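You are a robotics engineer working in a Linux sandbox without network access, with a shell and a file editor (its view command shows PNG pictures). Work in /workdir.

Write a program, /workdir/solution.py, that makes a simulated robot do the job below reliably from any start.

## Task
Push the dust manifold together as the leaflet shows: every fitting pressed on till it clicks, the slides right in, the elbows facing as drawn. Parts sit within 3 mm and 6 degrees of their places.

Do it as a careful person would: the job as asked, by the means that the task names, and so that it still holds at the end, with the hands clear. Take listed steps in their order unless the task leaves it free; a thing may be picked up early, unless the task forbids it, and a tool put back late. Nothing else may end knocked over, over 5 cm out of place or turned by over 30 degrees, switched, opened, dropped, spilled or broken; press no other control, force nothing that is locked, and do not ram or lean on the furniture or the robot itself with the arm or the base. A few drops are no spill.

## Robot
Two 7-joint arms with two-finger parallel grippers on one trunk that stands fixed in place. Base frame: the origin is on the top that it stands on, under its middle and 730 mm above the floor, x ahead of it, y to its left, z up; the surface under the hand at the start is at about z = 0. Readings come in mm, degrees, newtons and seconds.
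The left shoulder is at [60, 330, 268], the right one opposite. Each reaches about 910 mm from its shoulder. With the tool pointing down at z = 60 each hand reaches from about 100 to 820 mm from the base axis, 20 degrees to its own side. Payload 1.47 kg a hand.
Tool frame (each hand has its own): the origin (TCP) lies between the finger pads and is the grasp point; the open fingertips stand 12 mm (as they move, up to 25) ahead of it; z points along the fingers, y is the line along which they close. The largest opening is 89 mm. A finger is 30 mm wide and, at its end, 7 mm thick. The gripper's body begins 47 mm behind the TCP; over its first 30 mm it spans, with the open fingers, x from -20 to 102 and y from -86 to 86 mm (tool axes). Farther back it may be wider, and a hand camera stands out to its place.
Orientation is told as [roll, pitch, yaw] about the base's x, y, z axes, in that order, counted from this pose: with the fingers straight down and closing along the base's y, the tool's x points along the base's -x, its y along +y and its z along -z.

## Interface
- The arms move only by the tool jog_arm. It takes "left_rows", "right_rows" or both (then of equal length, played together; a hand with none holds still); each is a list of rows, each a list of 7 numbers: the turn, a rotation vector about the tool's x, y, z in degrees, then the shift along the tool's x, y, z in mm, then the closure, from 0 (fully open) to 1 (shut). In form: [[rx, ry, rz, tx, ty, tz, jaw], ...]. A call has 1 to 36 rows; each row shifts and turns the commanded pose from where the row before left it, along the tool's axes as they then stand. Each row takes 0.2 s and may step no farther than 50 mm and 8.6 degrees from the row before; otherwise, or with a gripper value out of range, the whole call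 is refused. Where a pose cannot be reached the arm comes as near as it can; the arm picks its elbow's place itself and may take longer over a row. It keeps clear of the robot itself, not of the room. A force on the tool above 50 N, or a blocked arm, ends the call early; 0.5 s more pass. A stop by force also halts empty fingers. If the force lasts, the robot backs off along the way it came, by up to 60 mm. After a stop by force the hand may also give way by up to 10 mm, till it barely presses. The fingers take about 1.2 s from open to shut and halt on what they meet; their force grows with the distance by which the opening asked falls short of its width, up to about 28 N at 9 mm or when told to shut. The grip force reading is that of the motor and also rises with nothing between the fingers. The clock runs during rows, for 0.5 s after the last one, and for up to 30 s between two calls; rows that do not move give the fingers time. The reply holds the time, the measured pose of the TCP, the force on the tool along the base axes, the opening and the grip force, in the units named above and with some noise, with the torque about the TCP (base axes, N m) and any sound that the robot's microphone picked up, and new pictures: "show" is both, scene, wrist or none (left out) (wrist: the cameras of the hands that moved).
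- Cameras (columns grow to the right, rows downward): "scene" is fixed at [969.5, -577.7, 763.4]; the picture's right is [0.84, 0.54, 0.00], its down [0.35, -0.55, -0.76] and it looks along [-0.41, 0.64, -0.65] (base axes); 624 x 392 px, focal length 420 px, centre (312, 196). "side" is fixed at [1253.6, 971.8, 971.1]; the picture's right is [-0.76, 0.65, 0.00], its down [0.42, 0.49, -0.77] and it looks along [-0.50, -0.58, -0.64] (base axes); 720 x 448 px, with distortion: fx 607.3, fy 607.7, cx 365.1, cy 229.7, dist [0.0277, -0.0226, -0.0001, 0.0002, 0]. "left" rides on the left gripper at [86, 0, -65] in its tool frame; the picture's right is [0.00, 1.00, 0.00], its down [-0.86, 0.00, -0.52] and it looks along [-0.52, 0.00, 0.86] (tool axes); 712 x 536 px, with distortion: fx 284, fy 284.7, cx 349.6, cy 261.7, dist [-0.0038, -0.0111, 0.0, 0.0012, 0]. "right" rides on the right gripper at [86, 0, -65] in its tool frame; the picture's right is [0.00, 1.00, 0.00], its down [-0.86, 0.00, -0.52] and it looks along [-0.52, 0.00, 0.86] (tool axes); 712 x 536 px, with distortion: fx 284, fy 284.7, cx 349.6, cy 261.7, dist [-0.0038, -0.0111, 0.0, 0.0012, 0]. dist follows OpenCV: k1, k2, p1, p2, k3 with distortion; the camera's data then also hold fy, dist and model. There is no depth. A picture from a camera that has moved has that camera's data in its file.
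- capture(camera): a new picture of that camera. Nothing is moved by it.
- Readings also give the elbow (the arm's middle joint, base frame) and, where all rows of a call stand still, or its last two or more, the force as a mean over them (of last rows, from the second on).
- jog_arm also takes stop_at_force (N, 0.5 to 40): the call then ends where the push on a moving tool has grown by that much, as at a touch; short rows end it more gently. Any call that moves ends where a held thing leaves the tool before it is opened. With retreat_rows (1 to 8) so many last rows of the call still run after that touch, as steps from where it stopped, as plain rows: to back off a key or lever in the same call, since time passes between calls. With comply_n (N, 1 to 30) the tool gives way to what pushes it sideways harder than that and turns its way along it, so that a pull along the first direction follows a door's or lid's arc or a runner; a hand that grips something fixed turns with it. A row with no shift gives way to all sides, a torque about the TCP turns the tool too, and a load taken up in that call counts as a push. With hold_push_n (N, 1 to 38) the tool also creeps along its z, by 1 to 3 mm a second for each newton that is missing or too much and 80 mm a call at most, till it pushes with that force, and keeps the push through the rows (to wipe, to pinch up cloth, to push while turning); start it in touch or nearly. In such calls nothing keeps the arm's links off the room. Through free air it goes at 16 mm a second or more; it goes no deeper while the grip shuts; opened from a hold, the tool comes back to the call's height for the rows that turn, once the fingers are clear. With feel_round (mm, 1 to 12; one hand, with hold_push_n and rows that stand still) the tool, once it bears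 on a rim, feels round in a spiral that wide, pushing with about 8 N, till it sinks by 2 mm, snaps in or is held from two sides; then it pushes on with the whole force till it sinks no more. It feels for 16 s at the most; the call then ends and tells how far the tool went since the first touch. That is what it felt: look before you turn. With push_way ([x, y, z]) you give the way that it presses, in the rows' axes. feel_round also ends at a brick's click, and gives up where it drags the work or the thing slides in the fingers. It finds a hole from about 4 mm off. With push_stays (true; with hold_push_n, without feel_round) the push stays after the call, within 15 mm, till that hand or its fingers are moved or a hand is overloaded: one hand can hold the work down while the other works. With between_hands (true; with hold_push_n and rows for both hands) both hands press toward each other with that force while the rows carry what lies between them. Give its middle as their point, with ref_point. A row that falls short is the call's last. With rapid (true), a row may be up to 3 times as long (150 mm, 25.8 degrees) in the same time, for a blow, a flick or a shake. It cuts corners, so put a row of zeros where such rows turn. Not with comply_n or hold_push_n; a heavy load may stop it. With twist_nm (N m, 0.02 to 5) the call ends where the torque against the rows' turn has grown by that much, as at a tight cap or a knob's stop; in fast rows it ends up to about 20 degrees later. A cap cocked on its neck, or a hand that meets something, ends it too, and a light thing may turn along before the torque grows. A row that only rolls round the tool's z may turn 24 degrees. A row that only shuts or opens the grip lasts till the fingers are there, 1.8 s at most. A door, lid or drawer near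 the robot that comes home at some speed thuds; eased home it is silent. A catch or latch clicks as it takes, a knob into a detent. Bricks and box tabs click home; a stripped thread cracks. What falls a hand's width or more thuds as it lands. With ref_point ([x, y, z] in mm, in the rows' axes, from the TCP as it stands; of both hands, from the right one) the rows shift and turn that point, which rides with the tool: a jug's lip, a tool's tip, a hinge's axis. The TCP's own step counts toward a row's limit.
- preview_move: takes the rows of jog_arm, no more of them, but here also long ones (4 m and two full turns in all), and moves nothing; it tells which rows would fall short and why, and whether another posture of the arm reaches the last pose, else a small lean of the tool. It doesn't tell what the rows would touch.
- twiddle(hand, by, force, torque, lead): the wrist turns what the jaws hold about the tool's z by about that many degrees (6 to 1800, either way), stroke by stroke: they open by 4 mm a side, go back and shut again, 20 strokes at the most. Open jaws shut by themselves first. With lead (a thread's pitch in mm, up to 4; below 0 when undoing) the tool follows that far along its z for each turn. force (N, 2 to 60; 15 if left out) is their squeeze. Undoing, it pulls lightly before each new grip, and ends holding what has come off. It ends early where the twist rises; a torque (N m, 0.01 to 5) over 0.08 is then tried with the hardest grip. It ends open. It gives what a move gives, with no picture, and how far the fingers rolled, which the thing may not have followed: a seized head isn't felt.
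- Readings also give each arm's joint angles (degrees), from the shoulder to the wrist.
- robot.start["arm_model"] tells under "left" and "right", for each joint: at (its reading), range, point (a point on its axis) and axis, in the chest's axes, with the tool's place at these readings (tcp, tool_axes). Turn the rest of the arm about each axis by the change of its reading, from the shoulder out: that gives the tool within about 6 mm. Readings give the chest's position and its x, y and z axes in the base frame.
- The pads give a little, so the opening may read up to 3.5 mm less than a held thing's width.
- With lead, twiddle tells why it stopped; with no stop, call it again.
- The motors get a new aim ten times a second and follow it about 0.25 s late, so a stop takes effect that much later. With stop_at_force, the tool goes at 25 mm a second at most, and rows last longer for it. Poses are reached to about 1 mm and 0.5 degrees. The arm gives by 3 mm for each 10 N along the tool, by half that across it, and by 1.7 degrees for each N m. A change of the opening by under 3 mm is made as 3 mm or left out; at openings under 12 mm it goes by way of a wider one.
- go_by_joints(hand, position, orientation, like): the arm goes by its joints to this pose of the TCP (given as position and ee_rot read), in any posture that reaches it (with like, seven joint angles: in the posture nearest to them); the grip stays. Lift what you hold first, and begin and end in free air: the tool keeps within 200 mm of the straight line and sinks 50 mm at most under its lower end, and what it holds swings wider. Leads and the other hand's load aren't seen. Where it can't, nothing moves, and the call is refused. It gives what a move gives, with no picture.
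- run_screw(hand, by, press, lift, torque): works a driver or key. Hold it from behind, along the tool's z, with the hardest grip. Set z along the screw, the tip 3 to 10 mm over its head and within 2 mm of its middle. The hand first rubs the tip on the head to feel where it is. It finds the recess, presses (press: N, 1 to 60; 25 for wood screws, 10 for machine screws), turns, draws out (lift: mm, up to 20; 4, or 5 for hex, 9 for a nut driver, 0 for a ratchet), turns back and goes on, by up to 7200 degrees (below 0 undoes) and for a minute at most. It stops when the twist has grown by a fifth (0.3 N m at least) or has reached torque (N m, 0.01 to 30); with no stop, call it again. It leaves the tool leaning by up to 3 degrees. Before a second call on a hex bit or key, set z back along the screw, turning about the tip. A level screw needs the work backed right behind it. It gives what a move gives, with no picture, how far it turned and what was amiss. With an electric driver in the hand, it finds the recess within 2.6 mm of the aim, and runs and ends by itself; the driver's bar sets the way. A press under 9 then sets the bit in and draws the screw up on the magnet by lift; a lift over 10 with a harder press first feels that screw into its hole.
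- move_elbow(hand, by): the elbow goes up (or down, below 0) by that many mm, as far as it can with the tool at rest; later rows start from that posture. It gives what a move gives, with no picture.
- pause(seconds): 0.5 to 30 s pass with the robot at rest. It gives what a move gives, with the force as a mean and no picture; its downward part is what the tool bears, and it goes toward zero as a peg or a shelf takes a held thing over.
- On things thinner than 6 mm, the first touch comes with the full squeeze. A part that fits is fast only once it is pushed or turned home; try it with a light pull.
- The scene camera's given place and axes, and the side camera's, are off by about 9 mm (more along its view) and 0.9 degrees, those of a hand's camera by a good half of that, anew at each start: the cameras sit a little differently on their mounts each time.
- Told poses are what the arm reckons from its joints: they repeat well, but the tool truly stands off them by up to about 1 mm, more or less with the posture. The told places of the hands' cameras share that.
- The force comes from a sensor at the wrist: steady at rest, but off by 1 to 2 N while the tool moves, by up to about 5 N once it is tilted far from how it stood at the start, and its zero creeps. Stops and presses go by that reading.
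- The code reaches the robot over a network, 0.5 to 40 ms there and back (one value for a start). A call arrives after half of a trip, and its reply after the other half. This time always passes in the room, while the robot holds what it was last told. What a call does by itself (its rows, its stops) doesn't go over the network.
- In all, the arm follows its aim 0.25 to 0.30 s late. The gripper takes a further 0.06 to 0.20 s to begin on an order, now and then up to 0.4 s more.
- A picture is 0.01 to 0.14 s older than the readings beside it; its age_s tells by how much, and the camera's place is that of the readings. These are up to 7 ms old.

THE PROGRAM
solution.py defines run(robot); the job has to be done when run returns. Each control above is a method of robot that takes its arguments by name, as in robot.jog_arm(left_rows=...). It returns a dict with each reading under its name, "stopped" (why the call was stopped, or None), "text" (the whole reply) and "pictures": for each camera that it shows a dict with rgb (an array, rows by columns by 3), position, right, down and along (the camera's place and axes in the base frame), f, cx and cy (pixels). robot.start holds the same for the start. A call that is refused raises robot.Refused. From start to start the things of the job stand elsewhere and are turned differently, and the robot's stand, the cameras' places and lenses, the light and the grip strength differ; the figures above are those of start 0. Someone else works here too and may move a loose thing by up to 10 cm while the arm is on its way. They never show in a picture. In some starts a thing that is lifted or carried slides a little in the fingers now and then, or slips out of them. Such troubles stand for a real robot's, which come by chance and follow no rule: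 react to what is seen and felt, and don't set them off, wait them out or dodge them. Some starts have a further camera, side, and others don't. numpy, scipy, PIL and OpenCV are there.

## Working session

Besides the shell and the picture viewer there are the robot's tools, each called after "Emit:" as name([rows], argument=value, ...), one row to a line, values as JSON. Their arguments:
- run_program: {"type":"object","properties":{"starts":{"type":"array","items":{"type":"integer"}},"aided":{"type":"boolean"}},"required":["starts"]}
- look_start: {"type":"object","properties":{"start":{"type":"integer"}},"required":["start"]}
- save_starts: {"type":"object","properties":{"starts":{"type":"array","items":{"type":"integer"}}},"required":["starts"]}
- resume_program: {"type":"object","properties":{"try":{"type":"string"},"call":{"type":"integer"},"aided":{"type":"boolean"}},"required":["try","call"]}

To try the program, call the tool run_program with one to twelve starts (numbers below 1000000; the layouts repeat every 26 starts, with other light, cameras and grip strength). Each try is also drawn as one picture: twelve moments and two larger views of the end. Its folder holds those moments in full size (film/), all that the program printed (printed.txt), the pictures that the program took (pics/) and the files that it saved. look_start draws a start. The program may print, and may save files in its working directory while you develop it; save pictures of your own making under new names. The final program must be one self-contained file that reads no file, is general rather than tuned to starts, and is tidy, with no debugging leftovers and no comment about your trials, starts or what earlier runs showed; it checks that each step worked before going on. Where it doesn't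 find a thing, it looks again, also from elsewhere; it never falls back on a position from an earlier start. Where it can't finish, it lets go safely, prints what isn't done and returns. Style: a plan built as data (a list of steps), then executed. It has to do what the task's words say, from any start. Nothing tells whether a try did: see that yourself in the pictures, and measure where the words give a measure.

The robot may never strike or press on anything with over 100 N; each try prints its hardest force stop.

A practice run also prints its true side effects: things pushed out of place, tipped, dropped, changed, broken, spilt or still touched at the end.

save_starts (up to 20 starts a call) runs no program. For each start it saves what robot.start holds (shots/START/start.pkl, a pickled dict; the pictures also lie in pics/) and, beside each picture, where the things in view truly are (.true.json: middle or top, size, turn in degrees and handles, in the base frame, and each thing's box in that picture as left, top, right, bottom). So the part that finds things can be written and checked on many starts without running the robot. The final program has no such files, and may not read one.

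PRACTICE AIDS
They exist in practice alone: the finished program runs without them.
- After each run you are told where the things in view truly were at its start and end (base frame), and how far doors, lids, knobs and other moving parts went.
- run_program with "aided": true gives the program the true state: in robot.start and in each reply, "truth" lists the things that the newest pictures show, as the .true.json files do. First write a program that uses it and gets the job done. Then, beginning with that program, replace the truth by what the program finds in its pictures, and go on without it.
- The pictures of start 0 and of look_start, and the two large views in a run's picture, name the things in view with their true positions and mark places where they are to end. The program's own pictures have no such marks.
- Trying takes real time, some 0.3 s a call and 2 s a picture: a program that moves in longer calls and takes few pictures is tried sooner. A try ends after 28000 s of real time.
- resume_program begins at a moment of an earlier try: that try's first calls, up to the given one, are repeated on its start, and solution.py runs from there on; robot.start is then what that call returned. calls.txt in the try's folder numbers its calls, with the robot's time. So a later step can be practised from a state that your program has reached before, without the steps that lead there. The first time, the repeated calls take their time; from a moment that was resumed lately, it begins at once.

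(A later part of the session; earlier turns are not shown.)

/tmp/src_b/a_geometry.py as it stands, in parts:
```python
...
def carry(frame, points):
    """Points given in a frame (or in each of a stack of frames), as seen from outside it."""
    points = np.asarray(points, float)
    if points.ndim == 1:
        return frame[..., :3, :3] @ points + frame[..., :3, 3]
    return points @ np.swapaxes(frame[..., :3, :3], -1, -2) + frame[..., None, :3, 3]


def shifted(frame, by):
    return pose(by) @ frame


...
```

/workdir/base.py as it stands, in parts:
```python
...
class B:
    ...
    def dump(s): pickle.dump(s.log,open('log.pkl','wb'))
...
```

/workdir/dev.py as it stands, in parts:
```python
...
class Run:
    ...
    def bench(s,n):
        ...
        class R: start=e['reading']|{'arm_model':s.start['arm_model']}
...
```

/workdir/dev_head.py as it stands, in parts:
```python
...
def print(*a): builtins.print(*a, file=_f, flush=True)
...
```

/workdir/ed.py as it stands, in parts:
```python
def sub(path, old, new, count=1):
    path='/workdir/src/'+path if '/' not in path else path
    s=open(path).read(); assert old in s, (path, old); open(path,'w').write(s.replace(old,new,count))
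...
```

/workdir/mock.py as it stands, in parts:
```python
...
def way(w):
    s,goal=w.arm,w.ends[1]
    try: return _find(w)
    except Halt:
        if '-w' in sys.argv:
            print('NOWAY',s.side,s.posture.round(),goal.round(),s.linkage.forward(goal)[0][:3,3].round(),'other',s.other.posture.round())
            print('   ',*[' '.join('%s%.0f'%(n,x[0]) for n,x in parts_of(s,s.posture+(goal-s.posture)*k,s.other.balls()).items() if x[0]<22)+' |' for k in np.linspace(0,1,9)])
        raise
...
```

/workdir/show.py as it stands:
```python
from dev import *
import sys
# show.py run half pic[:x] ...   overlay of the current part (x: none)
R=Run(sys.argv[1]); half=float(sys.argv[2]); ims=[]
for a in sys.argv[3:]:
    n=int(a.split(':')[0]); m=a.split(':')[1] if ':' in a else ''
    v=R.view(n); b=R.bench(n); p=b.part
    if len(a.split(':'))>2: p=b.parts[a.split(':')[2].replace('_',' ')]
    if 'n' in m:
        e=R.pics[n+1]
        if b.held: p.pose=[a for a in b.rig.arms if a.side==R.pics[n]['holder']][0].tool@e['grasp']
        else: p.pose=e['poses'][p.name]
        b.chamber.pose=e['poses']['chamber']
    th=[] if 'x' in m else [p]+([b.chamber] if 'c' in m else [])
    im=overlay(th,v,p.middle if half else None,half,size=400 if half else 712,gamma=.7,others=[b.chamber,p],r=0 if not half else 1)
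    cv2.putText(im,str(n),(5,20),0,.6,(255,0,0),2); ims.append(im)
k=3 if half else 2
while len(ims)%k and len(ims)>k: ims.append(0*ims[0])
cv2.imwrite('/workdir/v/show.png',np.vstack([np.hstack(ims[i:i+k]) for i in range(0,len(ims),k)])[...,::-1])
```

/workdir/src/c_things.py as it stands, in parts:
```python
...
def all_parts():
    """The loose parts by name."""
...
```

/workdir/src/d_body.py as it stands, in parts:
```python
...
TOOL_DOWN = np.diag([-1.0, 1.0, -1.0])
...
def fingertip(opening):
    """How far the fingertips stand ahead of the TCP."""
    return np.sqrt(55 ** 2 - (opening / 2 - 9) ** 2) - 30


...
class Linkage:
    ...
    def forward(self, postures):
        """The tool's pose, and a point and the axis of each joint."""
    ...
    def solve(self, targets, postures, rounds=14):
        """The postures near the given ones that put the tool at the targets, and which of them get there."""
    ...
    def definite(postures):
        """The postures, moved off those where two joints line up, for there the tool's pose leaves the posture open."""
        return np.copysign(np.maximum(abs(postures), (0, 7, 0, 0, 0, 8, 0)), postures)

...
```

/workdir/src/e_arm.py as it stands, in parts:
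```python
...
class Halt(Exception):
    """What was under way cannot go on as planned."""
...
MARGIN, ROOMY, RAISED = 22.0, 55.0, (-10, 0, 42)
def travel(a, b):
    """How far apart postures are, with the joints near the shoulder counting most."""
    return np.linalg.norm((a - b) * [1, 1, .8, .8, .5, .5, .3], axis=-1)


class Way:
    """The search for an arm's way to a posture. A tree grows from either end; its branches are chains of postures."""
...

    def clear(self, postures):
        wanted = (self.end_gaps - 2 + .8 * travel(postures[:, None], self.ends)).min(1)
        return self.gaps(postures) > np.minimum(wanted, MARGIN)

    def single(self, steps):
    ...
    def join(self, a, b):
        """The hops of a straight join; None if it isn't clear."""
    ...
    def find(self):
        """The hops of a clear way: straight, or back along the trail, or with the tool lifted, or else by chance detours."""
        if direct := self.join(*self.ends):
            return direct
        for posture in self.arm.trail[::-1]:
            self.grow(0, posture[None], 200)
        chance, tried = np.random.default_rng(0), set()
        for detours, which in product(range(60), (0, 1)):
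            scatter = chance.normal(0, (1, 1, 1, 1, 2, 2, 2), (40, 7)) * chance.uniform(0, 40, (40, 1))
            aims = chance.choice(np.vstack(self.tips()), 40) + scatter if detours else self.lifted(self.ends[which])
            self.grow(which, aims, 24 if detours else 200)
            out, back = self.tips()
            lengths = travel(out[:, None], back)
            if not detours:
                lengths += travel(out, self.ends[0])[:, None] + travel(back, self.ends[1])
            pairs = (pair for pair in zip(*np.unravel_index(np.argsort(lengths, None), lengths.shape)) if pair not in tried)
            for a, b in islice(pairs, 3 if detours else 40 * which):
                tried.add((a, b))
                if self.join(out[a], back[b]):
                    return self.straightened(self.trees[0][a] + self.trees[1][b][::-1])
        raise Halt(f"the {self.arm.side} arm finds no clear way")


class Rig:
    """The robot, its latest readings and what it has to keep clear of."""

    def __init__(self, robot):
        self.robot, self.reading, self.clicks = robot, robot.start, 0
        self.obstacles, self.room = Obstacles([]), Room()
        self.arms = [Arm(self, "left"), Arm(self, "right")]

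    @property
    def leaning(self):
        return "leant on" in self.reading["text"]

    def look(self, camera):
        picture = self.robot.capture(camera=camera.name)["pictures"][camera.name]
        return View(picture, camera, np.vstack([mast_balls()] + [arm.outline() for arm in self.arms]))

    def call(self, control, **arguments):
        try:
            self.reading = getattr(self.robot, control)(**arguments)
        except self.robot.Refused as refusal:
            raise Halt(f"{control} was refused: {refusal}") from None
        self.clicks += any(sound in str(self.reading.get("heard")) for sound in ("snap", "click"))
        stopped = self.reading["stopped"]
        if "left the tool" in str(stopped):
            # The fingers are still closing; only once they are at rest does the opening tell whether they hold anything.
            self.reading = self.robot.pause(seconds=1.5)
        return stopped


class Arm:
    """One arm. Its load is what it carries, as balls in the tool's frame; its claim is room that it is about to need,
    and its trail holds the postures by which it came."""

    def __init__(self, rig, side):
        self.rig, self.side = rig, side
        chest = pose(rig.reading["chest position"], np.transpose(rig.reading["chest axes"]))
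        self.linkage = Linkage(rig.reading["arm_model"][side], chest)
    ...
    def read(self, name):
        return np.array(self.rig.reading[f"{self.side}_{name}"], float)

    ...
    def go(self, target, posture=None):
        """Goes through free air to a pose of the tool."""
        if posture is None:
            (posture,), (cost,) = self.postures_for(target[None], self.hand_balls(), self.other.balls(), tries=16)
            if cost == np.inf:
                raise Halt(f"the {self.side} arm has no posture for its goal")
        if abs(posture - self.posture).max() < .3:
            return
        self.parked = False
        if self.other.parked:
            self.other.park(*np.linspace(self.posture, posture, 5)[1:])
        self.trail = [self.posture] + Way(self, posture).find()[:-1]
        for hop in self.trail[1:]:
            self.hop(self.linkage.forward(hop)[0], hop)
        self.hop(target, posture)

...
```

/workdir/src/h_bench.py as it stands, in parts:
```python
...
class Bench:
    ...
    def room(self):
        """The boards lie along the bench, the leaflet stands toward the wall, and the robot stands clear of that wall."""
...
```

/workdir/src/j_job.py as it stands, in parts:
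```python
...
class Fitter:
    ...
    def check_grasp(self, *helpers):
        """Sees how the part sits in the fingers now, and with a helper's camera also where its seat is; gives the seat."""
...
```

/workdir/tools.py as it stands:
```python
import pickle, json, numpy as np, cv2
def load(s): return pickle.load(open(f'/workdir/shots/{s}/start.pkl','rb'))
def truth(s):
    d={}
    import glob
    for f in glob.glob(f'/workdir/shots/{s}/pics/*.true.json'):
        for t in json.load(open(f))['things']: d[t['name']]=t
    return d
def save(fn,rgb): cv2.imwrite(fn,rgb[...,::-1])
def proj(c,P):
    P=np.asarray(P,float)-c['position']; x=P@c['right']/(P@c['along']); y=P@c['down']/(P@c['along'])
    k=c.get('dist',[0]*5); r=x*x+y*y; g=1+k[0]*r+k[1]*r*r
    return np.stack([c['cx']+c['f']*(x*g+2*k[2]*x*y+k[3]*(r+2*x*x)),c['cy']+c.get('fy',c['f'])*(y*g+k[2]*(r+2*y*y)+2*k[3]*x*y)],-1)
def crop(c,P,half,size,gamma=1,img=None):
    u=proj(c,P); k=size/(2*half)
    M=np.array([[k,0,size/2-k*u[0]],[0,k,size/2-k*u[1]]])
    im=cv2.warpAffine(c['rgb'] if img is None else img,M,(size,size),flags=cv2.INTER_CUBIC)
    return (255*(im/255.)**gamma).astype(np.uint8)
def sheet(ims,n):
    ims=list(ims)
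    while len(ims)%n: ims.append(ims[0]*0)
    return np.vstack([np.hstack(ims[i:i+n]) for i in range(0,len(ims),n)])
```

```bash
cd /workdir && sed -n 1179,1226p runs/042_start189/log.txt | cut -c1-250; sed -n 632,656p runs/042_start189/log.txt | cut -c1-220
```

```text
 > fit medium elbow
   > confirm medium elbow
     . #836 1219s go_ r [310.9, -83.0, 787.7] F [1.1, 0.1, -1.0] w 43.2  dq 4 
     . #837 1220s go_ l [460.4, 452.3, 140.2] F [-1.1, 1.4, -2.0] w 39.1  dq 0 
     . #838 1222s go_ l [588.0, 494.1, 194.6] F [-1.3, 0.7, -1.6] w 39.1  dq 1 
     . #839 1223s go_ l [587.3, 494.5, 154.4] F [-1.4, 0.6, -1.7] w 39.1  dq 1 
     . #840 PIC 138 left
     . #841 1228s go_ l [585.6, 470.8, 195.4] F [0.0, 0.2, -1.4] w 39.1  dq 5 
     . #842 1229s go_ l [585.7, 470.9, 155.1] F [0.0, 0.2, -1.5] w 39.1  dq 1 
     . #843 PIC 139 left
     < confirm 0.64 True  
   > next_move
     < next_move  4.3 l39/12 l39/44 r35/76 r35/33 cpu 9
   > pick_up 
     . #844 1239s jog l [585.8, 470.9, 155.4] F [0.1, 0.3, -1.3] w 50.0   
     . #845 1240s go_ l [586.3, 471.6, 196.1] F [-0.1, -0.1, -1.5] w 50.0  dq 0 
     . #846 1243s go_ l [578.3, 453.6, 113.2] F [-0.1, 0.5, -1.7] w 50.0  dq 1 
     > sighting 
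       . #847 PIC 140 left
       < sighting 0.61 [-0.5  0.2 -0.2] [-0.1 -0.1  0.1] 
     . #848 1245s jog l [574.5, 455.3, 93.1] F [-0.2, 0.5, -1.6] w 50.0 stop=6  
     . #849 1247s jog l [572.1, 459.6, 73.7] F [0.0, 0.6, -1.4] w 50.0 stop=6  
     . #850 1248s jog l [570.2, 460.5, 59.7] F [0.2, 0.5, -1.4] w 50.0 stop=6  
     . #851 1250s jog l [568.3, 462.4, 49.3] F [0.1, 0.5, -1.7] w 50.0 stop=6  
     . #852 1252s jog l [568.4, 462.4, 49.4] F [0.0, 0.2, -1.2] w 38.4   
     . #853 1253s jog l [568.2, 462.2, 53.5] F [-0.1, 0.4, -1.7] w 38.4   
     . #854 1255s jog l [569.0, 462.3, 120.2] F [-0.1, 0.5, -1.7] w 38.4   
     > check_grasp
       . #855 PIC 141 left
       < check_grasp 0.65 [0.  0.3 0.3] [-0.2  0.3 -0.2]  
   > hand_over 
     . #856 1257s go_ l [569.0, 462.2, 321.0] F [-0.1, 0.6, -1.6] w 38.4  dq 1 
     . #857 1260s go_ l [573.3, 402.0, 298.3] F [-0.1, 0.6, -1.8] w 0.0  dq 10 STOP stopped (left hand): the held thing left the tool; the commanded pose is now the measured one
     !! HALT hand_over the left arm fell short: stopped (left hand): the held thing left the tool; the commanded pose is now the measured one 
   > let_go
   > confirm medium elbow
     . #858 1264s go_ l [607.4, 439.6, 143.7] F [-1.1, 0.5, -1.6] w 0.0  dq 1 
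     . #859 PIC 142 left
     . #860 1270s go_ l [614.1, 415.4, 187.0] F [-0.3, 0.2, -1.5] w 0.0  dq 4 
     . #861 1271s go_ l [613.3, 416.1, 147.0] F [-0.1, 0.4, -1.4] w 0.0  dq 1 
     . #862 PIC 143 left
     . #863 1272s go_ l [613.6, 415.3, 187.5] F [-0.4, 0.5, -1.1] w 0.0  dq 0 
     . #864 1275s go_ l [593.5, 427.8, 146.9] F [-0.5, 0.8, -1.7] w 0.0  dq 1 
     . #865 PIC 144 left
     < confirm 0.40 0.40 0.15 0.15 0.16 0.23 0.21 0.31 False  cpu 17
   > confirm medium elbow
     . #866 1296s go_ l [464.6, 561.9, 133.4] F [-1.2, 0.8, -1.3] w 0.0  dq 0 
     . #867 PIC 145 left
     . #442 652s go_ r [381.7, -193.3, 789.6] F [0.7, 0.0, -1.2] w 24.8  dq 2 
     . #443 654s go_ l [661.3, 146.7, 499.8] F [-0.4, -0.8, -1.0] w 24.8  dq 5 
     . #444 655s go_ l [620.8, -8.2, 108.5] F [-0.2, -0.1, -1.2] w 24.8  dq 2 
     > sighting 
       . #445 PIC 82 left
       < sighting 0.62 [-0.7  0.7 -0.5] [ 0.1  0.2 -0.1] 
     . #446 657s jog l [625.1, -10.1, 87.4] F [-0.4, -0.2, -1.1] w 24.8 stop=6  
     . #447 659s jog l [631.2, -10.3, 68.8] F [-0.6, -0.2, -1.3] w 24.8 stop=6  
     . #448 661s jog l [634.7, -10.6, 54.2] F [-0.4, -0.2, -1.0] w 24.8 stop=6  
     . #449 662s jog l [637.2, -11.3, 44.6] F [-0.3, -0.2, -0.9] w 24.8 stop=6  
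     . #450 663s jog l [637.2, -11.3, 44.7] F [-0.4, -0.2, -0.7] w 13.9   
     . #451 664s jog l [636.9, -11.1, 48.1] F [-0.5, -0.2, -1.6] w 13.9   
     . #452 667s jog l [636.5, -11.9, 114.8] F [-0.4, -0.4, -1.5] w 13.9   
     > check_grasp
       . #453 PIC 83 left
       < check_grasp 0.71 [ 0.3 -0.5 -0.3] [-0.6 -0.2  0.1]  
   > seat 
     . #454 668s go_ l [636.9, -11.9, 155.3] F [-0.4, -0.7, -1.4] w 13.9  dq 0 
     . #455 671s go_ l [650.5, 71.9, 160.8] F [-0.1, -0.3, -1.1] w 0.0  dq 54 like [  2.  13.  -7. 106. -14.  64. -74.] got [  13.   31.   16.   90.  -22.   51. -128.] STOP stopped (left hand): the held thing left the to
     !! HALT seat the left arm fell short: stopped (left hand): the held thing left the tool; the commanded pose is now the measured one 
   > let_go
   > confirm red slide
     . #456 677s go_ l [645.0, 82.9, 137.4] F [-0.6, 0.5, -1.3] w 0.0  dq 0 
     . #457 PIC 84 left
     . #458 680s go_ l [545.2, -21.1, 110.3] F [0.1, -0.9, -1.1] w 0.0  dq 1 
```

```bash
cd /workdir && cat dev.py | head -60; python show.py 042_start189 0 140:x 141:x 142:x 143:x
```

```text
from tools import *
import time, glob, os
for _f in sorted(glob.glob('/workdir/src/*.py')): exec(compile(open(_f).read(),_f,'exec'))
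np.set_printoptions(precision=2,suppress=True,linewidth=200)
def Cam(n='x'): return Camera(n)
def links_of(S): return {h:Linkage(S['arm_model'][h],pose(S['chest position'],np.transpose(S['chest axes']))) for h in('left','right')}
def robot_balls(K,r):
    out=[mast_balls()]
    for h,k in K.items():
        T,B=k.balls(np.array(r[h+'_joint angles'])); T=pose(r[h+'_position'],Rotation.from_euler('xyz',r[h+'_ee_rot'],True).as_matrix()@TOOL_DOWN)
        out+=[k.column,B,carry_balls(T,gripper_balls(np.clip(r[h+'_opening'],0,89)))]
    return np.vstack(out)
def overlay(things,v,at=None,half=None,size=500,gamma=.8,others=(),r=1):
    if at is None: c0=v.size/2; k=size/v.size[0]; sz=(size,int(size*.753))
    else: c0=v.project(at); k=size/(2*half*v.scale_at(at)); sz=(size,size)
    o=np.array(sz)/2
    im=cv2.warpAffine(v.picture['rgb'],np.array([[k,0,o[0]-k*c0[0]],[0,k,o[1]-k*c0[1]]]),sz,flags=cv2.INTER_CUBIC)
    im=(255*(im/255.)**gamma).astype(np.uint8)
    for t in things:
        if t.pose is None: continue
        P=carry(t.pose,t.shape.edges(carry(inverse(t.pose),v.eye),3000)[0]); P=P[v.sees(P,[x for x in others if x is not t])]
        for u in (v.project(P)-c0)*k+o: cv2.circle(im,tuple(np.round(u).astype(int).tolist()),r,(0,255,0),-1)
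    return im
def loadrun(d):
    S,LOG,T=pickle.load(open(f'/workdir/runs/{d}/log.pkl','rb')); K=links_of(S); C={n:Cam(n) for n in('left','right','scene','side')}
    V=[]
    for e in LOG:
        v=View(e['pic'],C[e['side']],robot_balls(K,e['reading'])); v.tag=e['tag']; v.reading=e['reading']; V.append(v)
    return S,V,T,C
class FakeRig: pass
def bench_of(d):
    S,V,T,C=loadrun(d); b=Bench(FakeRig()); R=[v for v in V if v.tag=='round']
    b.find_large_things(R[:-1],R[-1])
    return b,S,[v for v in V if v.camera.name!='scene'],T,C
def tname(p):
    return {'cap':'green blanking cap','adaptor':'vacuum hose adaptor','gate':p.colour+' blast gate','slide':p.colour+' gate slide','riser':p.name+' pipe','elbow':p.name.replace('elbow','pipe elbow')}[p.kind]
class Run:
    def __init__(s,d):
        s.dir=glob.glob(f'/workdir/runs/*{d}')[0]; s.pics={}; s.steps={}; f=open(s.dir+'/states.pkl','rb')
        while True:
            try: e=pickle.load(f)
            except Exception: break
            if e['kind']=='start': s.start=e['start']
            elif e['kind']=='pic': s.pics[e['n']]=e
            else: s.steps.setdefault(e['step'],e)
        s.K=links_of(s.start); s.files=sorted((x for x in glob.glob(s.dir+'/pics/*.png') if not x.split('/')[-1].startswith('000')),key=lambda x:int(x.split('/')[-1].split('_')[0])); s.files=s.files[max(0,len(s.files)-len(s.pics)):]; s.C={n:Camera(n) for n in('left','right','scene')}
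    def view(s,n):
        e=s.pics[n]; c=s.C[e['side']]
        if e['side'] in e['cams']: c.mount,c.cast=e['cams'][e['side']]
        rgb=cv2.imread(s.files[n-1])[...,::-1].copy()
        return View(dict(e['pic'],rgb=rgb),c,robot_balls(s.K,e['reading']))
    def bench(s,n):
        e=s.pics[n] if n in s.pics else s.steps[n]
        class R: start=e['reading']|{'arm_model':s.start['arm_model']}
        b=Bench(Rig(R)); P=e['poses']; b.chamber.pose=P['chamber']; b.leaflet.pose=P['leaflet']; b.pegs=[Thing('pegs',pegs_shape(),P['pegs'])] if 'pegs' in P else []
        b.boards=[Thing('board',board_shape(),x) for x in e['boards']]
        for p in b.parts.values():
            p.pose=P[p.name]
            if p.name in e['fitted']:
                p.sits=e['fitted'][p.name] if isinstance(e['fitted'],dict) else inverse(b.chamber.pose)@b.seat_of(p); b.chamber.shape=b.chamber.shape.joined(p.shape,p.sits)
```

View /workdir/v/show.png

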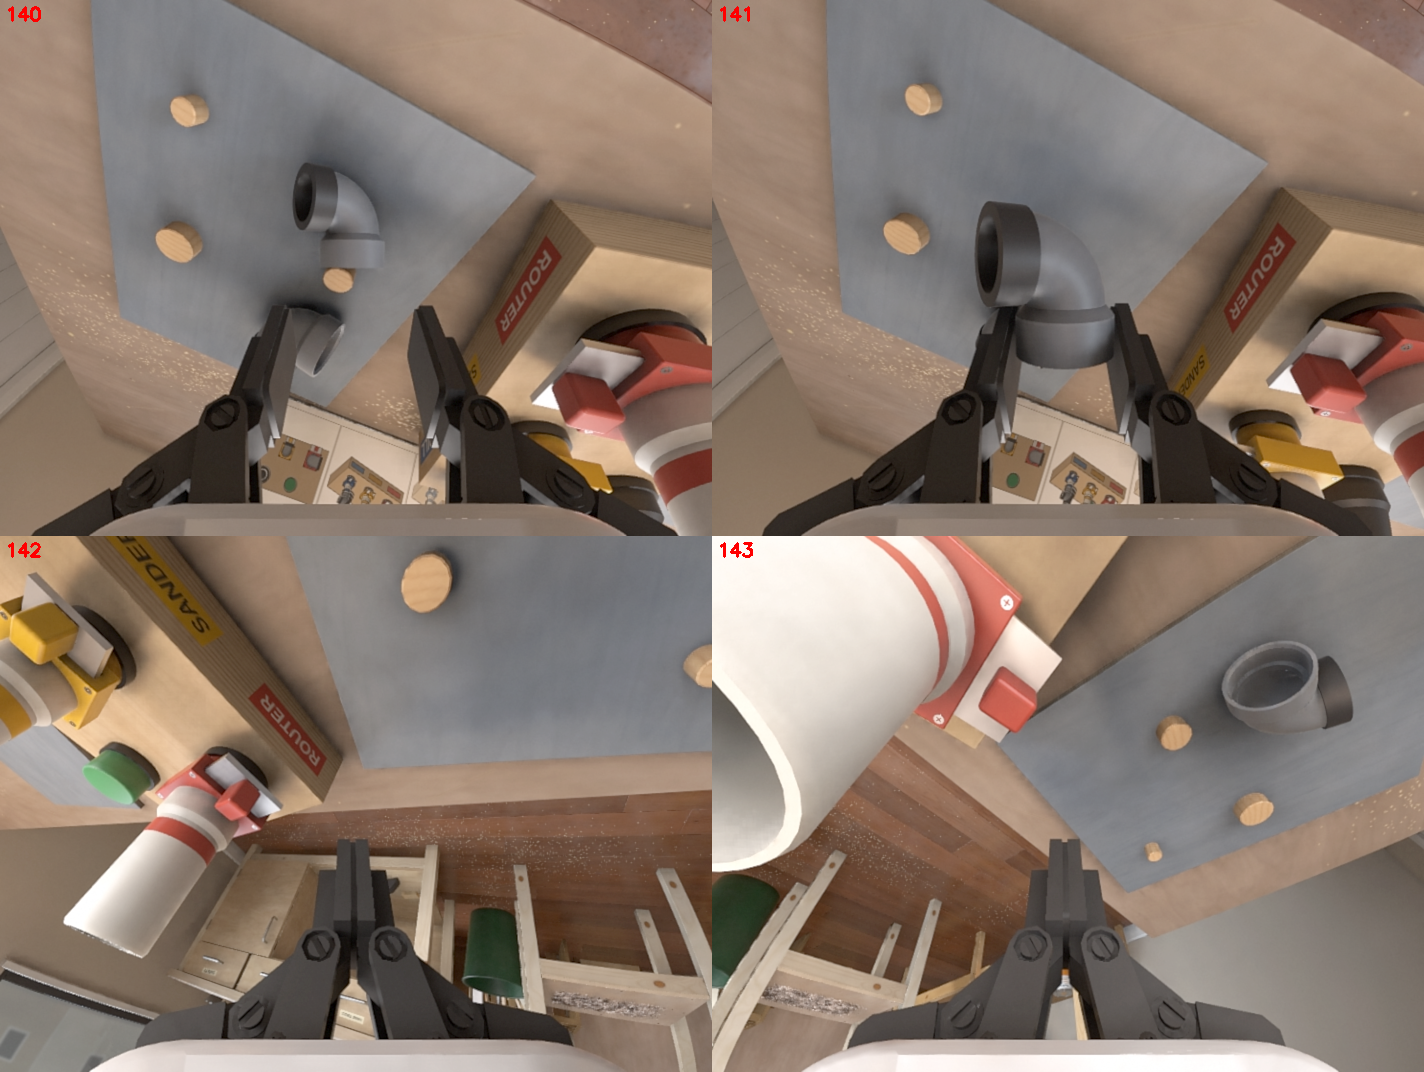

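```bash
cd /workdir && export OMP_NUM_THREADS=1 OPENBLAS_NUM_THREADS=1 && cat > t76.py <<'E'
from dev import *
import re
P=all_parts(); rows=[]
for d in sorted(glob.glob('runs/0[2-4]*')):
    if not os.path.exists(d+'/states.pkl') or int(d[5:8])<22: continue
    try: R=Run(d[5:])
    except Exception as e: continue
    L=open(d+'/log.txt').read().split('\n')
    # carries: from pick_up's check_grasp to the release
    cur=None; ev=None
    for i,l in enumerate(L):
        s=l.strip()
        if s.startswith('> pick_up'): ev=dict(run=d[5:],pic=None,zmax=0,lost=None,stage='pick',slid=[],t0=None,tgo=0,hand=False); rows.append(ev)
        if ev is None: continue
        if s.startswith(('> confirm','> inspect','> fit')): ev=None; continue
        if s.startswith('> hand_over'): ev['hand']=True
        m=re.match(r'\. #\d+ PIC (\d+) (\w+)',s)
        if m and ev['pic'] is None:
            e=R.pics.get(int(m.group(1)))
            if e and e['grasp'] is not None and e['holder'] and 'check_grasp' in e['stack']:
                ev.update(pic=int(m.group(1)),grasp=e['grasp'],part=e['part'],side=e['holder'],r=e['reading'])
        m=re.match(r'\. #(\d+) (\d+)s (\S+) (\w) \[(.*?)\] F \[.*?\] w (\S+)',s)
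        if m and ev['pic'] and m.group(4)==ev['side'][0] and not ev['lost']:
            ev['zmax']=max(ev['zmax'],float(m.group(5).split(',')[2]))
        if m and 'left the tool' in s and not ev['lost']: ev['lost']=(float(m.group(5).split(',')[2]),)
        m=re.match(r'< check_grasp[^\[]*\[(.*?)\] \[(.*?)\]',s)
        if m and not ev['lost']: ev['slid'].append((np.array(m.group(1).split(),float),np.array(m.group(2).split(),float)))
rows=[e for e in rows if e['pic']]
for e in rows:
    p=P[e['part']]; C=carry(e['grasp'],p.shape.cloud); w=e['r'][e['side']+'_opening']
    tool=Rotation.from_euler('xyz',e['r'][e['side']+'_ee_rot'],True).as_matrix()@TOOL_DOWN
    hs=[h for h in p.handles]
    # contact patch: cloud points between the pads with largest |y|
    wid=min((h.width for h in hs),key=lambda x:abs(x-w)) if e['lost'] and w<.9*min(h.width for h in hs) or True else w
    inside=(abs(C[:,0])<15)&(C[:,2]<fingertip(max(w,10))+1)&(C[:,2]>-20)
    if not inside.any(): e['depth']=-1; continue
    Y_=C[inside,1]; ds=[]
    for sg in (1,-1):
        Q=C[inside][sg*Y_>(sg*Y_).max()-.25]; ds.append(fingertip(max(w,10))-Q[:,2].min())
    e['depth']=min(ds); e['w']=w; e['kind']=p.kind
pickle.dump([{k:v for k,v in e.items() if k!='r'} for e in rows],open('/tmp/rows.pkl','wb'))
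for e in rows:
    if e['lost']: print(e['run'],e['part'],'w',e.get('w'),'depth %.1f'%e['depth'],'z',e['lost'],'hand',e['hand'])
for k in 'cap adaptor gate slide riser elbow'.split():
    E=[e for e in rows if e.get('kind')==k]
    print(k,len(E),'depth pct',np.percentile([e['depth'] for e in E],[5,25,50,75,95]),'zmax pct',np.percentile([e['zmax'] for e in E],[5,25,50,75,95]),'hand',sum(e['hand'] for e in E))
E
time python t76.py
```

```text
022_start146 adaptor w 33.6 depth -0.4 z (144.8,) hand False
022_start149 red slide w 14.0 depth 11.7 z (150.4,) hand False
028_start157 blue slide w 14.1 depth 11.5 z (125.1,) hand False
032_start168 yellow slide w 13.9 depth 11.7 z (122.9,) hand False
033_start166 yellow slide w 14.1 depth 13.1 z (157.5,) hand False
035_start167 blue slide w 28.8 depth 11.0 z (111.3,) hand True
037_start196 blue slide w 14.0 depth 10.9 z (152.8,) hand False
037_start196 blue slide w 14.0 depth 13.3 z (113.6,) hand False
037_start196 medium elbow w 72.8 depth 0.5 z (214.2,) hand True
039_start188 large riser w 23.4 depth 17.8 z (102.9,) hand False
040_start206 yellow slide w 14.1 depth 12.4 z (185.9,) hand False
040_start214 large riser w 40.0 depth 17.4 z (129.4,) hand False
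042_start189 red slide w 13.9 depth 12.9 z (160.8,) hand False
042_start189 medium elbow w 38.4 depth 14.6 z (298.3,) hand True
cap 52 depth pct [10.18 10.54 11.1  13.84 15.8 ] zmax pct [160.37 161.65 164.4  165.45 205.09] hand 0
adaptor 55 depth pct [-0.91 -0.18  0.84  8.37 15.37] zmax pct [211.93 232.15 272.7  473.35 790.33] hand 13
gate 166 depth pct [15.27 19.42 20.67 23.51 24.25] zmax pct [162.7  164.6  167.65 205.32 426.43] hand 9
slide 194 depth pct [10.84 11.4  11.74 12.45 13.58] zmax pct [114.74 183.05 185.05 204.28 408.56] hand 6
riser 159 depth pct [ 0.09  8.38 11.46 13.66 17.32] zmax pct [213.61 268.   324.   420.95 789.41] hand 25
elbow 185 depth pct [ 5.92  8.78 12.52 15.16 19.57] zmax pct [246.24 328.9  787.9  789.1  868.  ] hand 131
real	0m18.972s
user	0m16.795s
sys	0m1.108s
```

```bash
cd /workdir && cat mock.py; cat > t77.py <<'E'
import glob,re,os,numpy as np
for d in sorted(glob.glob('runs/04[0-2]*')):
    L=open(d+'/log.txt').read().split('\n'); out=[]; cur=None; W={}
    for l in L:
        s=l.strip()
        if s.startswith('> fit '): cur=s[6:]
        if s.startswith('> pick_up'): seq=[]; out.append((cur,seq)); on=False; stage='p'; holder=None
        if not out: continue
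        if s.startswith(('> call_helper','> confirm','> inspect')): holder=None; stage='x'
        m=re.match(r'\. #(\d+) (\d+)s (\S+) (\w) \[(.*?)\] F \[.*?\] w (\S+)',s)
        if m and stage!='x':
            side,z,w=m.group(4),float(m.group(5).split(',')[2]),float(m.group(6))
            if m.group(3)=='jog' and side in W and W[side]-w>6 and 'stop' not in s and (holder or z<130) and (abs(W[side]-w-11)<4.5) and last==side and lastjog: holder=side; seq.append('|%s%d'%(side,z))
            elif side==holder and m.group(3)=='go_': seq.append('%d'%z)
            last,lastjog=side,m.group(3)=='jog'
        if m: W[m.group(4)]=float(m.group(6))
    print('==',d)
    for c,seq in out:
        if max([int(re.sub(r'\D','',x)) for x in seq]+[0])>235 or sum('|' in x for x in seq)>1: print('  ',c,' '.join(seq))
E
python t77.py | head -90
```

```text
# the whole plan on an ideal robot, from the state after a run's survey: mock.py [-v] run...
from dev import *
import sys,traceback
V='-v' in sys.argv
class Refused(Exception): pass
class Fake:
    Refused=Refused
    def __init__(s,reading,model):
        s.r=dict(reading,arm_model=model,text='',stopped=None,heard=None); s.start=s.r; s.K=links_of(s.r); s.calls=0; s.width={'left':0,'right':0}
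        for h in s.K: s.put(h,np.array(s.r[h+'_joint angles']))
    def put(s,h,q):
        T=s.K[h].forward(q)[0]; s.r=dict(s.r); s.r[h+'_joint angles']=q; s.r[h+'_position']=T[:3,3]; s.r[h+'_ee_rot']=Rotation.from_matrix(T[:3,:3]@TOOL_DOWN).as_euler('xyz',True); s.r[h+'_wrist_force']=np.zeros(3)
    def go_by_joints(s,hand,position,orientation,like):
        s.calls+=1; T=pose(position,Rotation.from_euler('xyz',orientation,True).as_matrix()@TOOL_DOWN); s.put(hand,s.K[hand].solve(T[None],np.array([like]))[0][0]); return s.r
    def jog_arm(s,left_rows=None,right_rows=None,**k):
        s.calls+=1; h='left' if left_rows else 'right'; q=np.array(s.r[h+'_joint angles']); T=s.K[h].forward(q)[0]
        for row in left_rows or right_rows: T=T@pose(row[3:6],turn(row[:3]))
        s.put(h,s.K[h].solve(T[None],q[None],30)[0][0]); s.r[h+'_opening']=(1-row[6])*89 if row[6]<1 else s.width[h]; return s.r
Rig.look=lambda s,c: 1
Bench.balanced=lambda s,v:[x for x in v if x]
def confirm(s,part):
    ahead = azimuth_of(part.middle - s.nearest_arms(part.middle)[0].linkage.shoulder); v=s.look_closely(part.middle,[ahead-55,ahead+55])
    if len(v)<2: say('views',len(v))
    return v
Bench.confirm=confirm; Bench.find_slot=lambda s,g,v:True
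Bench.find_parts=lambda *a,**k:[]
Fitter.sighting=lambda s,a,e:e
_take=Fitter.take
def take(s,hold): s.rig.robot.width[hold.arm.side]=s.grips.widths[hold.grip]; return _take(s,hold)
Fitter.take=take
def check(s,*h):
    if h and not h[0]: say('NOHELPER')
    s.holder.load=balls_at(14*np.unique(np.round(carry(s.grasp,s.part.shape.cloud)/14),axis=0),11); return spun_like(s.held,s.bench.seat_of(s.part))
Fitter.check_grasp=check
def put(s,helper): s.holder.move(s.check_grasp(helper)@inverse(s.grasp)); s.rig.clicks=1; return s.holder.aim
Fitter.press_on=Fitter.slide_in=put
def finish(s,v):
    s.rig.obstacles=s.bench.obstacles(but=s.part)
    if not s.planner.presses(): say('NOPRESS')
    return s.is_started()
Fitter.finish=finish
def fa(s,shift,force,step=0): s.move(shifted(s.aim,shift*8/26)); return True
Arm.feel_along=fa
_nm=Planner.next_move
def nm(s):
    t=time.time(); m=_nm(s); m and (g:=min(h.arm.link_gap(np.stack([h.posture,h.empty_posture,h.full_posture])).min() for h in m.holds))<8 and say('NARROW%.0f'%g); say((('%.1f '%m.cost+('' if m.seats else 'REST ')+' '.join('%s%.0f/%.0f'%(h.arm.side[0],s.grips.widths[h.grip],angle_between(h.tool[:3,2],-Z)) for h in m.holds)) if m else 'NONE'),quiet=bool(m and m.seats and len(m.holds)==2 and m.cost<7)); return m
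Planner.next_move=nm
_mr=Fitter.make_room
def mr(s): r=_mr(s); say('room',r); return r
Fitter.make_room=mr
_lg=Fitter.let_go
def lg(s): say('HALT',s.trouble,[f.name for f in traceback.extract_tb(sys.exc_info()[2])][1:3]); return _lg(s)
Fitter.let_go=lg
OUT=[]
def parts_of(a,q,others):
    tools,links=a.linkage.balls(q[None]); hand=carry_balls(tools,a.hand_balls()); mv=np.concatenate([links,hand],1)
    ap=np.linalg.norm(hand[:,:,None,:3]-links[:,None,11:19,:3],axis=-1)
    return dict(sh=a.rig.obstacles.gap(links[:,:5]),lk=a.rig.obstacles.gap(links[:,5:]),hd=a.rig.obstacles.gap(hand),room=a.rig.room.gap(mv[:,5:]),mast=gap_between(mv,mast_balls()),oth=gap_between(mv,others),col=gap_between(np.concatenate([links[:,-5:],hand],1),a.linkage.column),slf=(ap-hand[:,:,None,3]-links[:,None,11:19,3]).min((1,2)))
_find=Way.find; 
def _way(s,goal): return _find(Way(s,goal))
def way(w):
    s,goal=w.arm,w.ends[1]
    try: return _find(w)
    except Halt:
        if '-w' in sys.argv:
            print('NOWAY',s.side,s.posture.round(),goal.round(),s.linkage.forward(goal)[0][:3,3].round(),'other',s.other.posture.round())
            print('   ',*[' '.join('%s%.0f'%(n,x[0]) for n,x in parts_of(s,s.posture+(goal-s.posture)*k,s.other.balls()).items() if x[0]<22)+' |' for k in np.linspace(0,1,9)])
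        raise
Way.find=way
def say(*a,quiet=False):
    if V or not quiet: OUT.append(' '.join(map(str,a)))
def job_of(d):
    if d.startswith('w'): P,B,S=pickle.load(open(f'world/{d[1:]}.pkl','rb')); e,model=dict(poses=P,boards=B,reading=S),S['arm_model']
    else: R=Run(d); e=list(R.steps.values())[0]; model=R.start['arm_model']
    j=Job(Fake(e['reading'],model)); b=j.bench; P=e['poses']
    b.chamber.pose=P['chamber']; b.leaflet.pose=P['leaflet']; b.pegs=[Thing('pegs',pegs_shape(),P['pegs'])]; b.boards=[Thing('board',board_shape(),x) for x in e['boards']]
    for p in b.parts.values(): p.pose=P[p.name]
    b.mark_limits(); b.rig.obstacles=b.obstacles(); j.surveyed=True; return j
if __name__=='__main__':
  for d in [a for a in sys.argv[1:] if a[0]!='-']:
    d,*only=d.split(':'); j=job_of(d); t=time.time(); print('==',d,*[a.linkage.bounds[:,0].round() for a in j.rig.arms],flush=True)
    for step in make_plan()[1:]:
        p=j.bench.parts.get(step.part); OUT.clear()
        if p and p.pose is None: tr='missing'
        elif p and only and step.part.replace(' ','_') not in only: p.pose=j.bench.seat_of(p); j.bench.fix(p); continue
        else: tr=j.trouble_with(step)
        if tr and p: p.pose=j.bench.seat_of(p); j.bench.fix(p); j.bench.last_seen=[]
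        if OUT or tr: print(' ',step.part,'|',' ; '.join(OUT)[:400],('FAILED '+tr) if tr else '',flush=True)
    print('  calls',j.rig.robot.calls,'cpu %.0f'%(time.time()-t),flush=True)
== runs/040_start203
   adaptor |l42 356 292 235 189 198 234 193
   blue gate |r35 135 129 172 210 254 289 323 284 |l284 259 238 219 207 197 208 172
   small riser |l38 255 408 532 130 |r151 190 204 209 213
   medium riser |l40 208 161 192 203 221 250 287 207
   large riser |l45 246 239 243 251 263 277 294 315 235
   small elbow |l37 147 130 134 145 162 187 216 136 |r131 150 171 209 204 216 221 226 231 237 246 257 218
   medium elbow |l55 257 247 262 301 359 279 |r288 328 290 265 257 266
   large elbow |l49 200 200 215 227 207 127 |r165 244 247 250 252 255 259 266 289
== runs/040_start204
   adaptor |r49 197 171 145 154 164 154 146 138 131 |l143 222 220 189 185 215 199
   small riser |l46 131 173 236 314 185 |r222 211
   medium riser |l44 198 214 224 238 198 |r214 255 261 258 256 266 225
   large riser |r44 218 326 437 493 548 365 212
   small elbow |l37 146 200 251 272 192 |r224 354 288 249
   medium elbow |r45 293 481 277 125 |l152 293 449 608 762 714 655 584 511 438 372 314 271
   large elbow |r67 331 289
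== runs/040_start206
   adaptor |r51 137 160 187 217 137 |l143 223 219 213 194 180 183 199
   yellow slide |r47 374 482 452 367 185
   medium riser |l42 172 180 189 200 213 227 244 264 286 205
   large riser |r41 274 |l283 217 234 256 268 298 219
   small elbow |r45 199 326 286 |l284 458 646 561 479 402 334 277 251
   medium elbow |r42 280 471 379 399 325 270 |l298 309 318 330 254 307 267
   large elbow |r49 179 256 331 392 393 388 366 334 372 401 273 |l271 259 234 249 262 247 249
== runs/040_start214
   adaptor |r50 123 147 214 244 115 |l159 198 193 199
   blue gate |r42 288 166
   yellow slide |r45 245 165
   small riser |r44 153 112 115 128 |l150 189 188 191 215
   medium riser |l42 131 145 160 178 198 221 247 207
   small elbow |l43 206 188 184 189 200 210 216 205 191 |r210 211 218 249
   medium elbow |l45 238 210 197 166 145 122 |r154 158 183 236 316 272
== runs/041_start182
   adaptor |l43 481 411 351 299 257 225 203 192 190
   small riser |l38 127 157 176 198 222 247 208
   medium riser |l42 138 159 178 198 218 236 254 271 286 206
   large riser |l46 197 214 245 265 289 313 339 209
   small elbow |l46 154 117 125 173 255 125 |r155 194 265 363 483 251
   medium elbow |l34 184 155 147 157 187 |r220 304 281 267 267
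   large elbow |l60 206 324 284
== runs/041_start183
   adaptor |r34 145 142 172 234 321 191
   yellow gate |l41 240 164
   yellow slide |l36 230 319 211 255 292 322 302 269 213 163
   small riser |l39 150 134 145 183 245 205
   medium riser |l46 168 226 238 209 205 216 245 291 353 421 221
   large riser |l43 194 205 219 240 265 296 329 347 365 235
   small elbow |l38 110 116 127 140 |r132 144 159 176 195 216 239 263 291 320 352 386 422 458 497 537 576 247
   medium elbow |l39 237 247
   large elbow |l40 189 174 191 240 311 271 |r295 282 275 285
== runs/041_start184
   small riser |l31 91 100 118 146 163 182 204 227 250 275 195
   medium riser |l43 124 135 153 180 218 271 422 223
   large riser |r47 261 265 270 277 313 356 242
   medium elbow |l52 106 113 143 192 |r230 314 403 630 494 371 307 270
   large elbow |l39 109 132 126 84 95 161 122 |r162 223 265 327 287
== runs/041_start185
   adaptor |r42 127 142 158 174 190 206 221 236 196
   blue gate |r42 213 438 287 167
   small riser |r42 148 206 127 |l144 153 168 211
   medium riser |l41 260 231 338 360 366 346 257 214 183 172 187 226 287 207
   large riser |l43 203 312 368 425 479 530 376 218
   small elbow |l43 152 115 114 124 |r153 199 213 252
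   medium elbow |l44 146 110 110 120 |r149 350 292 273 266
   large elbow |l55 164 211 240 273 |r305 292 271 256 283
== runs/042_start186
   blue slide |l36 131 197 308 453 263 164
   small riser |l44 122 137 156 183 213 248 267 286 206
   medium riser |l43 151 178 201 229 264 305 352 402 201
   large riser |l45 155 161 208 295 410 210
   small elbow |l38 138 167 195 217 |r198 234 235 234 233 234 234 238 241 248
   medium elbow |l48 129 173 233 270 |r283 363 339 317 282 254
   large elbow |l47 197 215 227 222 209 128 |r160 240 242 244 247 250 255 262 287
== runs/042_start187
   blue gate |r32 105 122 155 178 205 |l218 200 161 161 190
   blue slide |r45 166 194 224 247 263 274 279 273 261 245 228 212 201 197 204 166
   small riser |l41 121 153 204 266 |r299 291 271 213
   medium riser |l43 132 151 171 192 213 234 254 274 293 214
   large riser |r50 360 646 579 510 445 386 334 292 258 235
   small elbow |l46 172 237 321 194 |r218 243 297 379 483 250
   medium elbow |l41 268 249
   large elbow |l41 191 190 191 191 200 211 202 193 113 |r150 280 264 258 284
== runs/042_start189
   blue gate |r42 152 245 165
   yellow gate |r40 240 212 199 199 207 168
   blue slide |r45 281 165
   small riser |l41 152 213 |r206 287 263 242 202 194 209
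   medium riser |l33 131 174 207 248 295 348 218
   large riser |l43 147 209 264 326 395 469 218
```

```bash
cd /workdir && rm -rf /tmp/src_c && cp -r src /tmp/src_c && cat > /tmp/e2.py <<'E'
import sys; sys.path.insert(0,'/workdir')
from ed import sub
sub('src/e_arm.py','''    def clear(self, postures):
        wanted = (self.end_gaps - 2 + .8 * travel(postures[:, None], self.ends)).min(1)
        return self.gaps(postures) > np.minimum(wanted, MARGIN)
''','''    def clear(self, postures, margin=MARGIN):
        wanted = (self.end_gaps - 2 + .8 * travel(postures[:, None], self.ends)).min(1)
        return self.gaps(postures) > np.minimum(wanted, margin)
''')
sub('src/e_arm.py','''        raise Halt(f"the {self.arm.side} arm finds no clear way")
''','''        raise Halt(f"the {self.arm.side} arm finds no clear way")

    def places(self, postures):
        return self.linkage.forward(postures)[0][..., :3, 3]

    def sagging(self, hops):
        """Postures along a way, drawn toward the line between its ends and down to its lower end as far as there is room."""
        legs = [np.linspace(a, b, 2 + int(travel(a, b) / 10))[1:] for a, b in zip([self.ends[0], *hops], hops)]
        band = np.vstack([self.ends[0], *legs])
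        line = np.linspace(*self.places(self.ends), len(band))
        line[:, 2] = line[:, 2].min()
        for reach, axes, first in product([70] * 8 + [30] * 2, (Z, X + Y), (1, 2)):
            pulls = (line - self.places(band)) * axes
            lengths = np.linalg.norm(pulls, axis=1, keepdims=True)
            which = np.array([i for i in range(first, len(band) - 1, 2) if lengths[i] > 10], int)
            if len(which):
                tools = shifted(self.linkage.forward(band[which])[0], (pulls * reach / np.maximum(lengths, reach))[which])
                sides = band[[which - 1, which + 1]]
                postures, good = self.linkage.solve(tools, (sides.mean(0) + band[which]) / 2, 6)
                steps = np.linspace(sides, postures, 6)[1:].reshape(-1, 7)
                good &= self.clear(steps, MARGIN + 7).reshape(-1, len(which)).all(0) & (travel(sides, postures) < 24).all(0)
                band[which[good]] = postures[good]
        return band

    def kept_low(self, hops):
        """The hops of a way for a load, which is to stay low over the bench."""
        band, low, start = self.sagging(hops), [], 0
        stops = [*np.flatnonzero((self.linkage.definite(band[:-1]) == band[:-1]).all(1)), len(band) - 1]
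        while stops := [stop for stop in stops if stop > start]:
            strays = [cdist(self.places(np.linspace(band[start], band[stop], 9)),
                            np.linspace(*self.places(np.stack([band[start:stop], band[start + 1:stop + 1]])), 6).reshape(-1, 3))
                      .min(1).max() for stop in stops]
            near = [stop for stop, stray in zip(stops, strays) if stray < 25 or stop == stops[0]]
            start, leg = next(((stop, leg) for stop in near[::-1] if (leg := self.join(band[start], band[stop]))), (0, None))
            if leg is None:
                return hops
            low += leg
        return low
''')
sub('src/e_arm.py','''        self.trail = [self.posture] + Way(self, posture).find()[:-1]
''','''        way = Way(self, posture)
        self.trail = [self.posture] + (way.kept_low(way.find()) if len(self.load) else way.find())[:-1]
''')
E
python /tmp/e2.py && python - <<'E'
import re
s=open('/workdir/mock.py').read()
if 'kept_low' not in s:
    s=s.replace("def say(*a,quiet=False):","""_kl=Way.kept_low
def kl(w,hops):
    t=time.time(); r=_kl(w,hops)
    if '-z' in sys.argv:
        def prof(h):
            c=[w.ends[0],*h]; Q=np.vstack([np.linspace(a,b,10) for a,b in zip(c,c[1:])]); P=w.places(Q)
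            return '%d hops max %d gap %.0f [%s]'%(len(h),P[:,2].max(),w.gaps(Q).min(),' '.join('%d'%z for z in w.places(np.array(c))[:,2]))
        print('     ',prof(hops),'->','SAME' if r is hops else prof(r),'%.1fs'%(time.time()-t),flush=True)
    return r
Way.kept_low=kl
def say(*a,quiet=False):""")
    open('/workdir/mock.py','w').write(s)
E
export OMP_NUM_THREADS=1 OPENBLAS_NUM_THREADS=1; (timeout 500 python mock.py -z 042_start189 > /tmp/m1.txt 2>&1 &) ; timeout 500 python mock.py -z 040_start204 | cut -c1-220; sleep 5; cat /tmp/m1.txt | cut -c1-220
```

```text
== 040_start204 [  3. 167.] [-167.  167.]
      9 hops max 261 gap 23 [119 132 146 162 180 198 218 239 261 131] -> SAME 0.4s
      5 hops max 272 gap 30 [142 272 235 225 197 198] -> SAME 0.4s
  adaptor | 3.9 r52/25 r52/49 l36/58 l36/15 
      1 hops max 164 gap 26 [110 164] -> 2 hops max 164 gap 26 [110 131 164] 0.2s
      1 hops max 165 gap 26 [112 165] -> 3 hops max 165 gap 24 [112 130 145 165] 0.3s
      1 hops max 169 gap 30 [116 169] -> 2 hops max 169 gap 30 [116 167 169] 0.2s
      1 hops max 163 gap 30 [110 163] -> 1 hops max 163 gap 30 [110 163] 0.2s
      1 hops max 162 gap 23 [114 162] -> 3 hops max 162 gap 23 [114 123 114 162] 0.1s
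      2 hops max 162 gap 9 [109 149 162] -> 3 hops max 162 gap 9 [109 109 146 162] 0.3s
      2 hops max 202 gap 23 [113 202 162] -> 3 hops max 202 gap 23 [113 156 202 162] 0.1s
      9 hops max 211 gap 27 [110 150 155 161 168 175 183 192 202 211] -> 7 hops max 211 gap 25 [110 129 150 162 175 188 202 211] 0.3s
      6 hops max 238 gap 27 [114 150 200 216 226 238 198] -> SAME 0.2s
      6 hops max 297 gap 26 [217 297 276 259 253 267 227] -> 5 hops max 267 gap 26 [217 217 259 253 267 227] 0.2s
  medium riser | 4.9 l39/15 l39/45 r32/45 r32/15 
      10 hops max 546 gap 30 [115 161 211 262 316 372 430 488 546 365 214] -> 10 hops max 322 gap 26 [115 142 171 199 225 246 262 322 277 225 214] 0.6s
      4 hops max 272 gap 25 [107 142 192 272 192] -> SAME 0.4s
      3 hops max 351 gap 30 [221 351 287 247] -> 4 hops max 281 gap 28 [221 281 267 264 247] 0.3s
  small elbow | 5.6 l32/1 l32/58 r28/43 r28/15 
      3 hops max 268 gap 20 [114 154 249 209] -> 6 hops max 267 gap 20 [114 154 202 250 267 260 209] 0.4s
      8 hops max 310 gap 30 [213 253 231 223 229 244 271 310 270] -> 6 hops max 289 gap 26 [213 237 236 227 244 289 270] 0.5s
  medium elbow | 4.1 r39/9 r39/24 l35/77 l35/21 
      2 hops max 329 gap 25 [136 329 289] -> SAME 0.3s
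  calls 446 cpu 83
== 042_start189 [-37. 167.] [-167.  167.]
      8 hops max 236 gap 30 [110 138 154 170 186 202 219 236 196] -> 6 hops max 196 gap 24 [110 123 138 154 172 184 196] 0.3s
  adaptor | NOHELPER 
      2 hops max 205 gap 26 [111 205 165] -> 2 hops max 185 gap 26 [111 185 165] 0.2s
      2 hops max 248 gap 26 [112 242 165] -> SAME 0.3s
      3 hops max 292 gap 23 [111 151 292 169] -> SAME 0.3s
      1 hops max 163 gap 25 [110 163] -> 3 hops max 163 gap 23 [110 110 138 163] 0.3s
      2 hops max 280 gap 16 [115 280 163] -> 4 hops max 223 gap 16 [115 121 220 223 163] 0.2s
      2 hops max 204 gap 9 [114 202 162] -> SAME 0.3s
      2 hops max 243 gap 21 [115 243 163] -> 4 hops max 215 gap 21 [115 186 215 173 163] 0.2s
      4 hops max 214 gap 27 [111 191 173 214 134] -> 3 hops max 173 gap 27 [111 173 165 134] 0.2s
      4 hops max 252 gap 24 [142 174 211 252 212] -> 4 hops max 237 gap 30 [142 203 217 237 212] 0.3s
  small riser | 5.0 l32/5 l32/31 r25/60 r25/15 
      3 hops max 264 gap 3 [98 206 264 98] -> SAME 0.3s
      8 hops max 300 gap 25 [102 239 250 259 266 275 286 300 220] -> SAME 0.5s
  medium riser | NONE 
      8 hops max 217 gap 20 [114 194 198 201 204 207 210 214 217] -> 9 hops max 217 gap 20 [114 124 146 171 188 207 210 212 215 217] 0.4s
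      10 hops max 618 gap 30 [111 346 618 544 472 403 340 284 234 193 161] -> SAME 0.2s
      8 hops max 626 gap 30 [126 141 170 268 438 535 626 422 213] -> SAME 0.4s
  small elbow | 9.4 l28/18 l28/35 r32/76 r32/45 
      6 hops max 320 gap 27 [120 320 288 268 258 261 131] -> 5 hops max 288 gap 25 [120 233 288 232 188 131] 0.4s
      5 hops max 424 gap 30 [139 263 424 365 343 264] -> 6 hops max 283 gap 24 [139 155 174 224 184 283 264] 0.4s
  medium elbow | 4.4 l39/12 l39/44 r35/76 r35/33 
      7 hops max 477 gap 17 [118 277 477 376 284 205 171 142] -> SAME 0.4s
      6 hops max 447 gap 29 [124 164 201 275 358 447 279] -> 5 hops max 279 gap 25 [124 171 209 271 273 279] 0.6s
  large elbow | 6.0 l47/19 l47/37 r43/76 r43/47 
  calls 511 cpu 74
```

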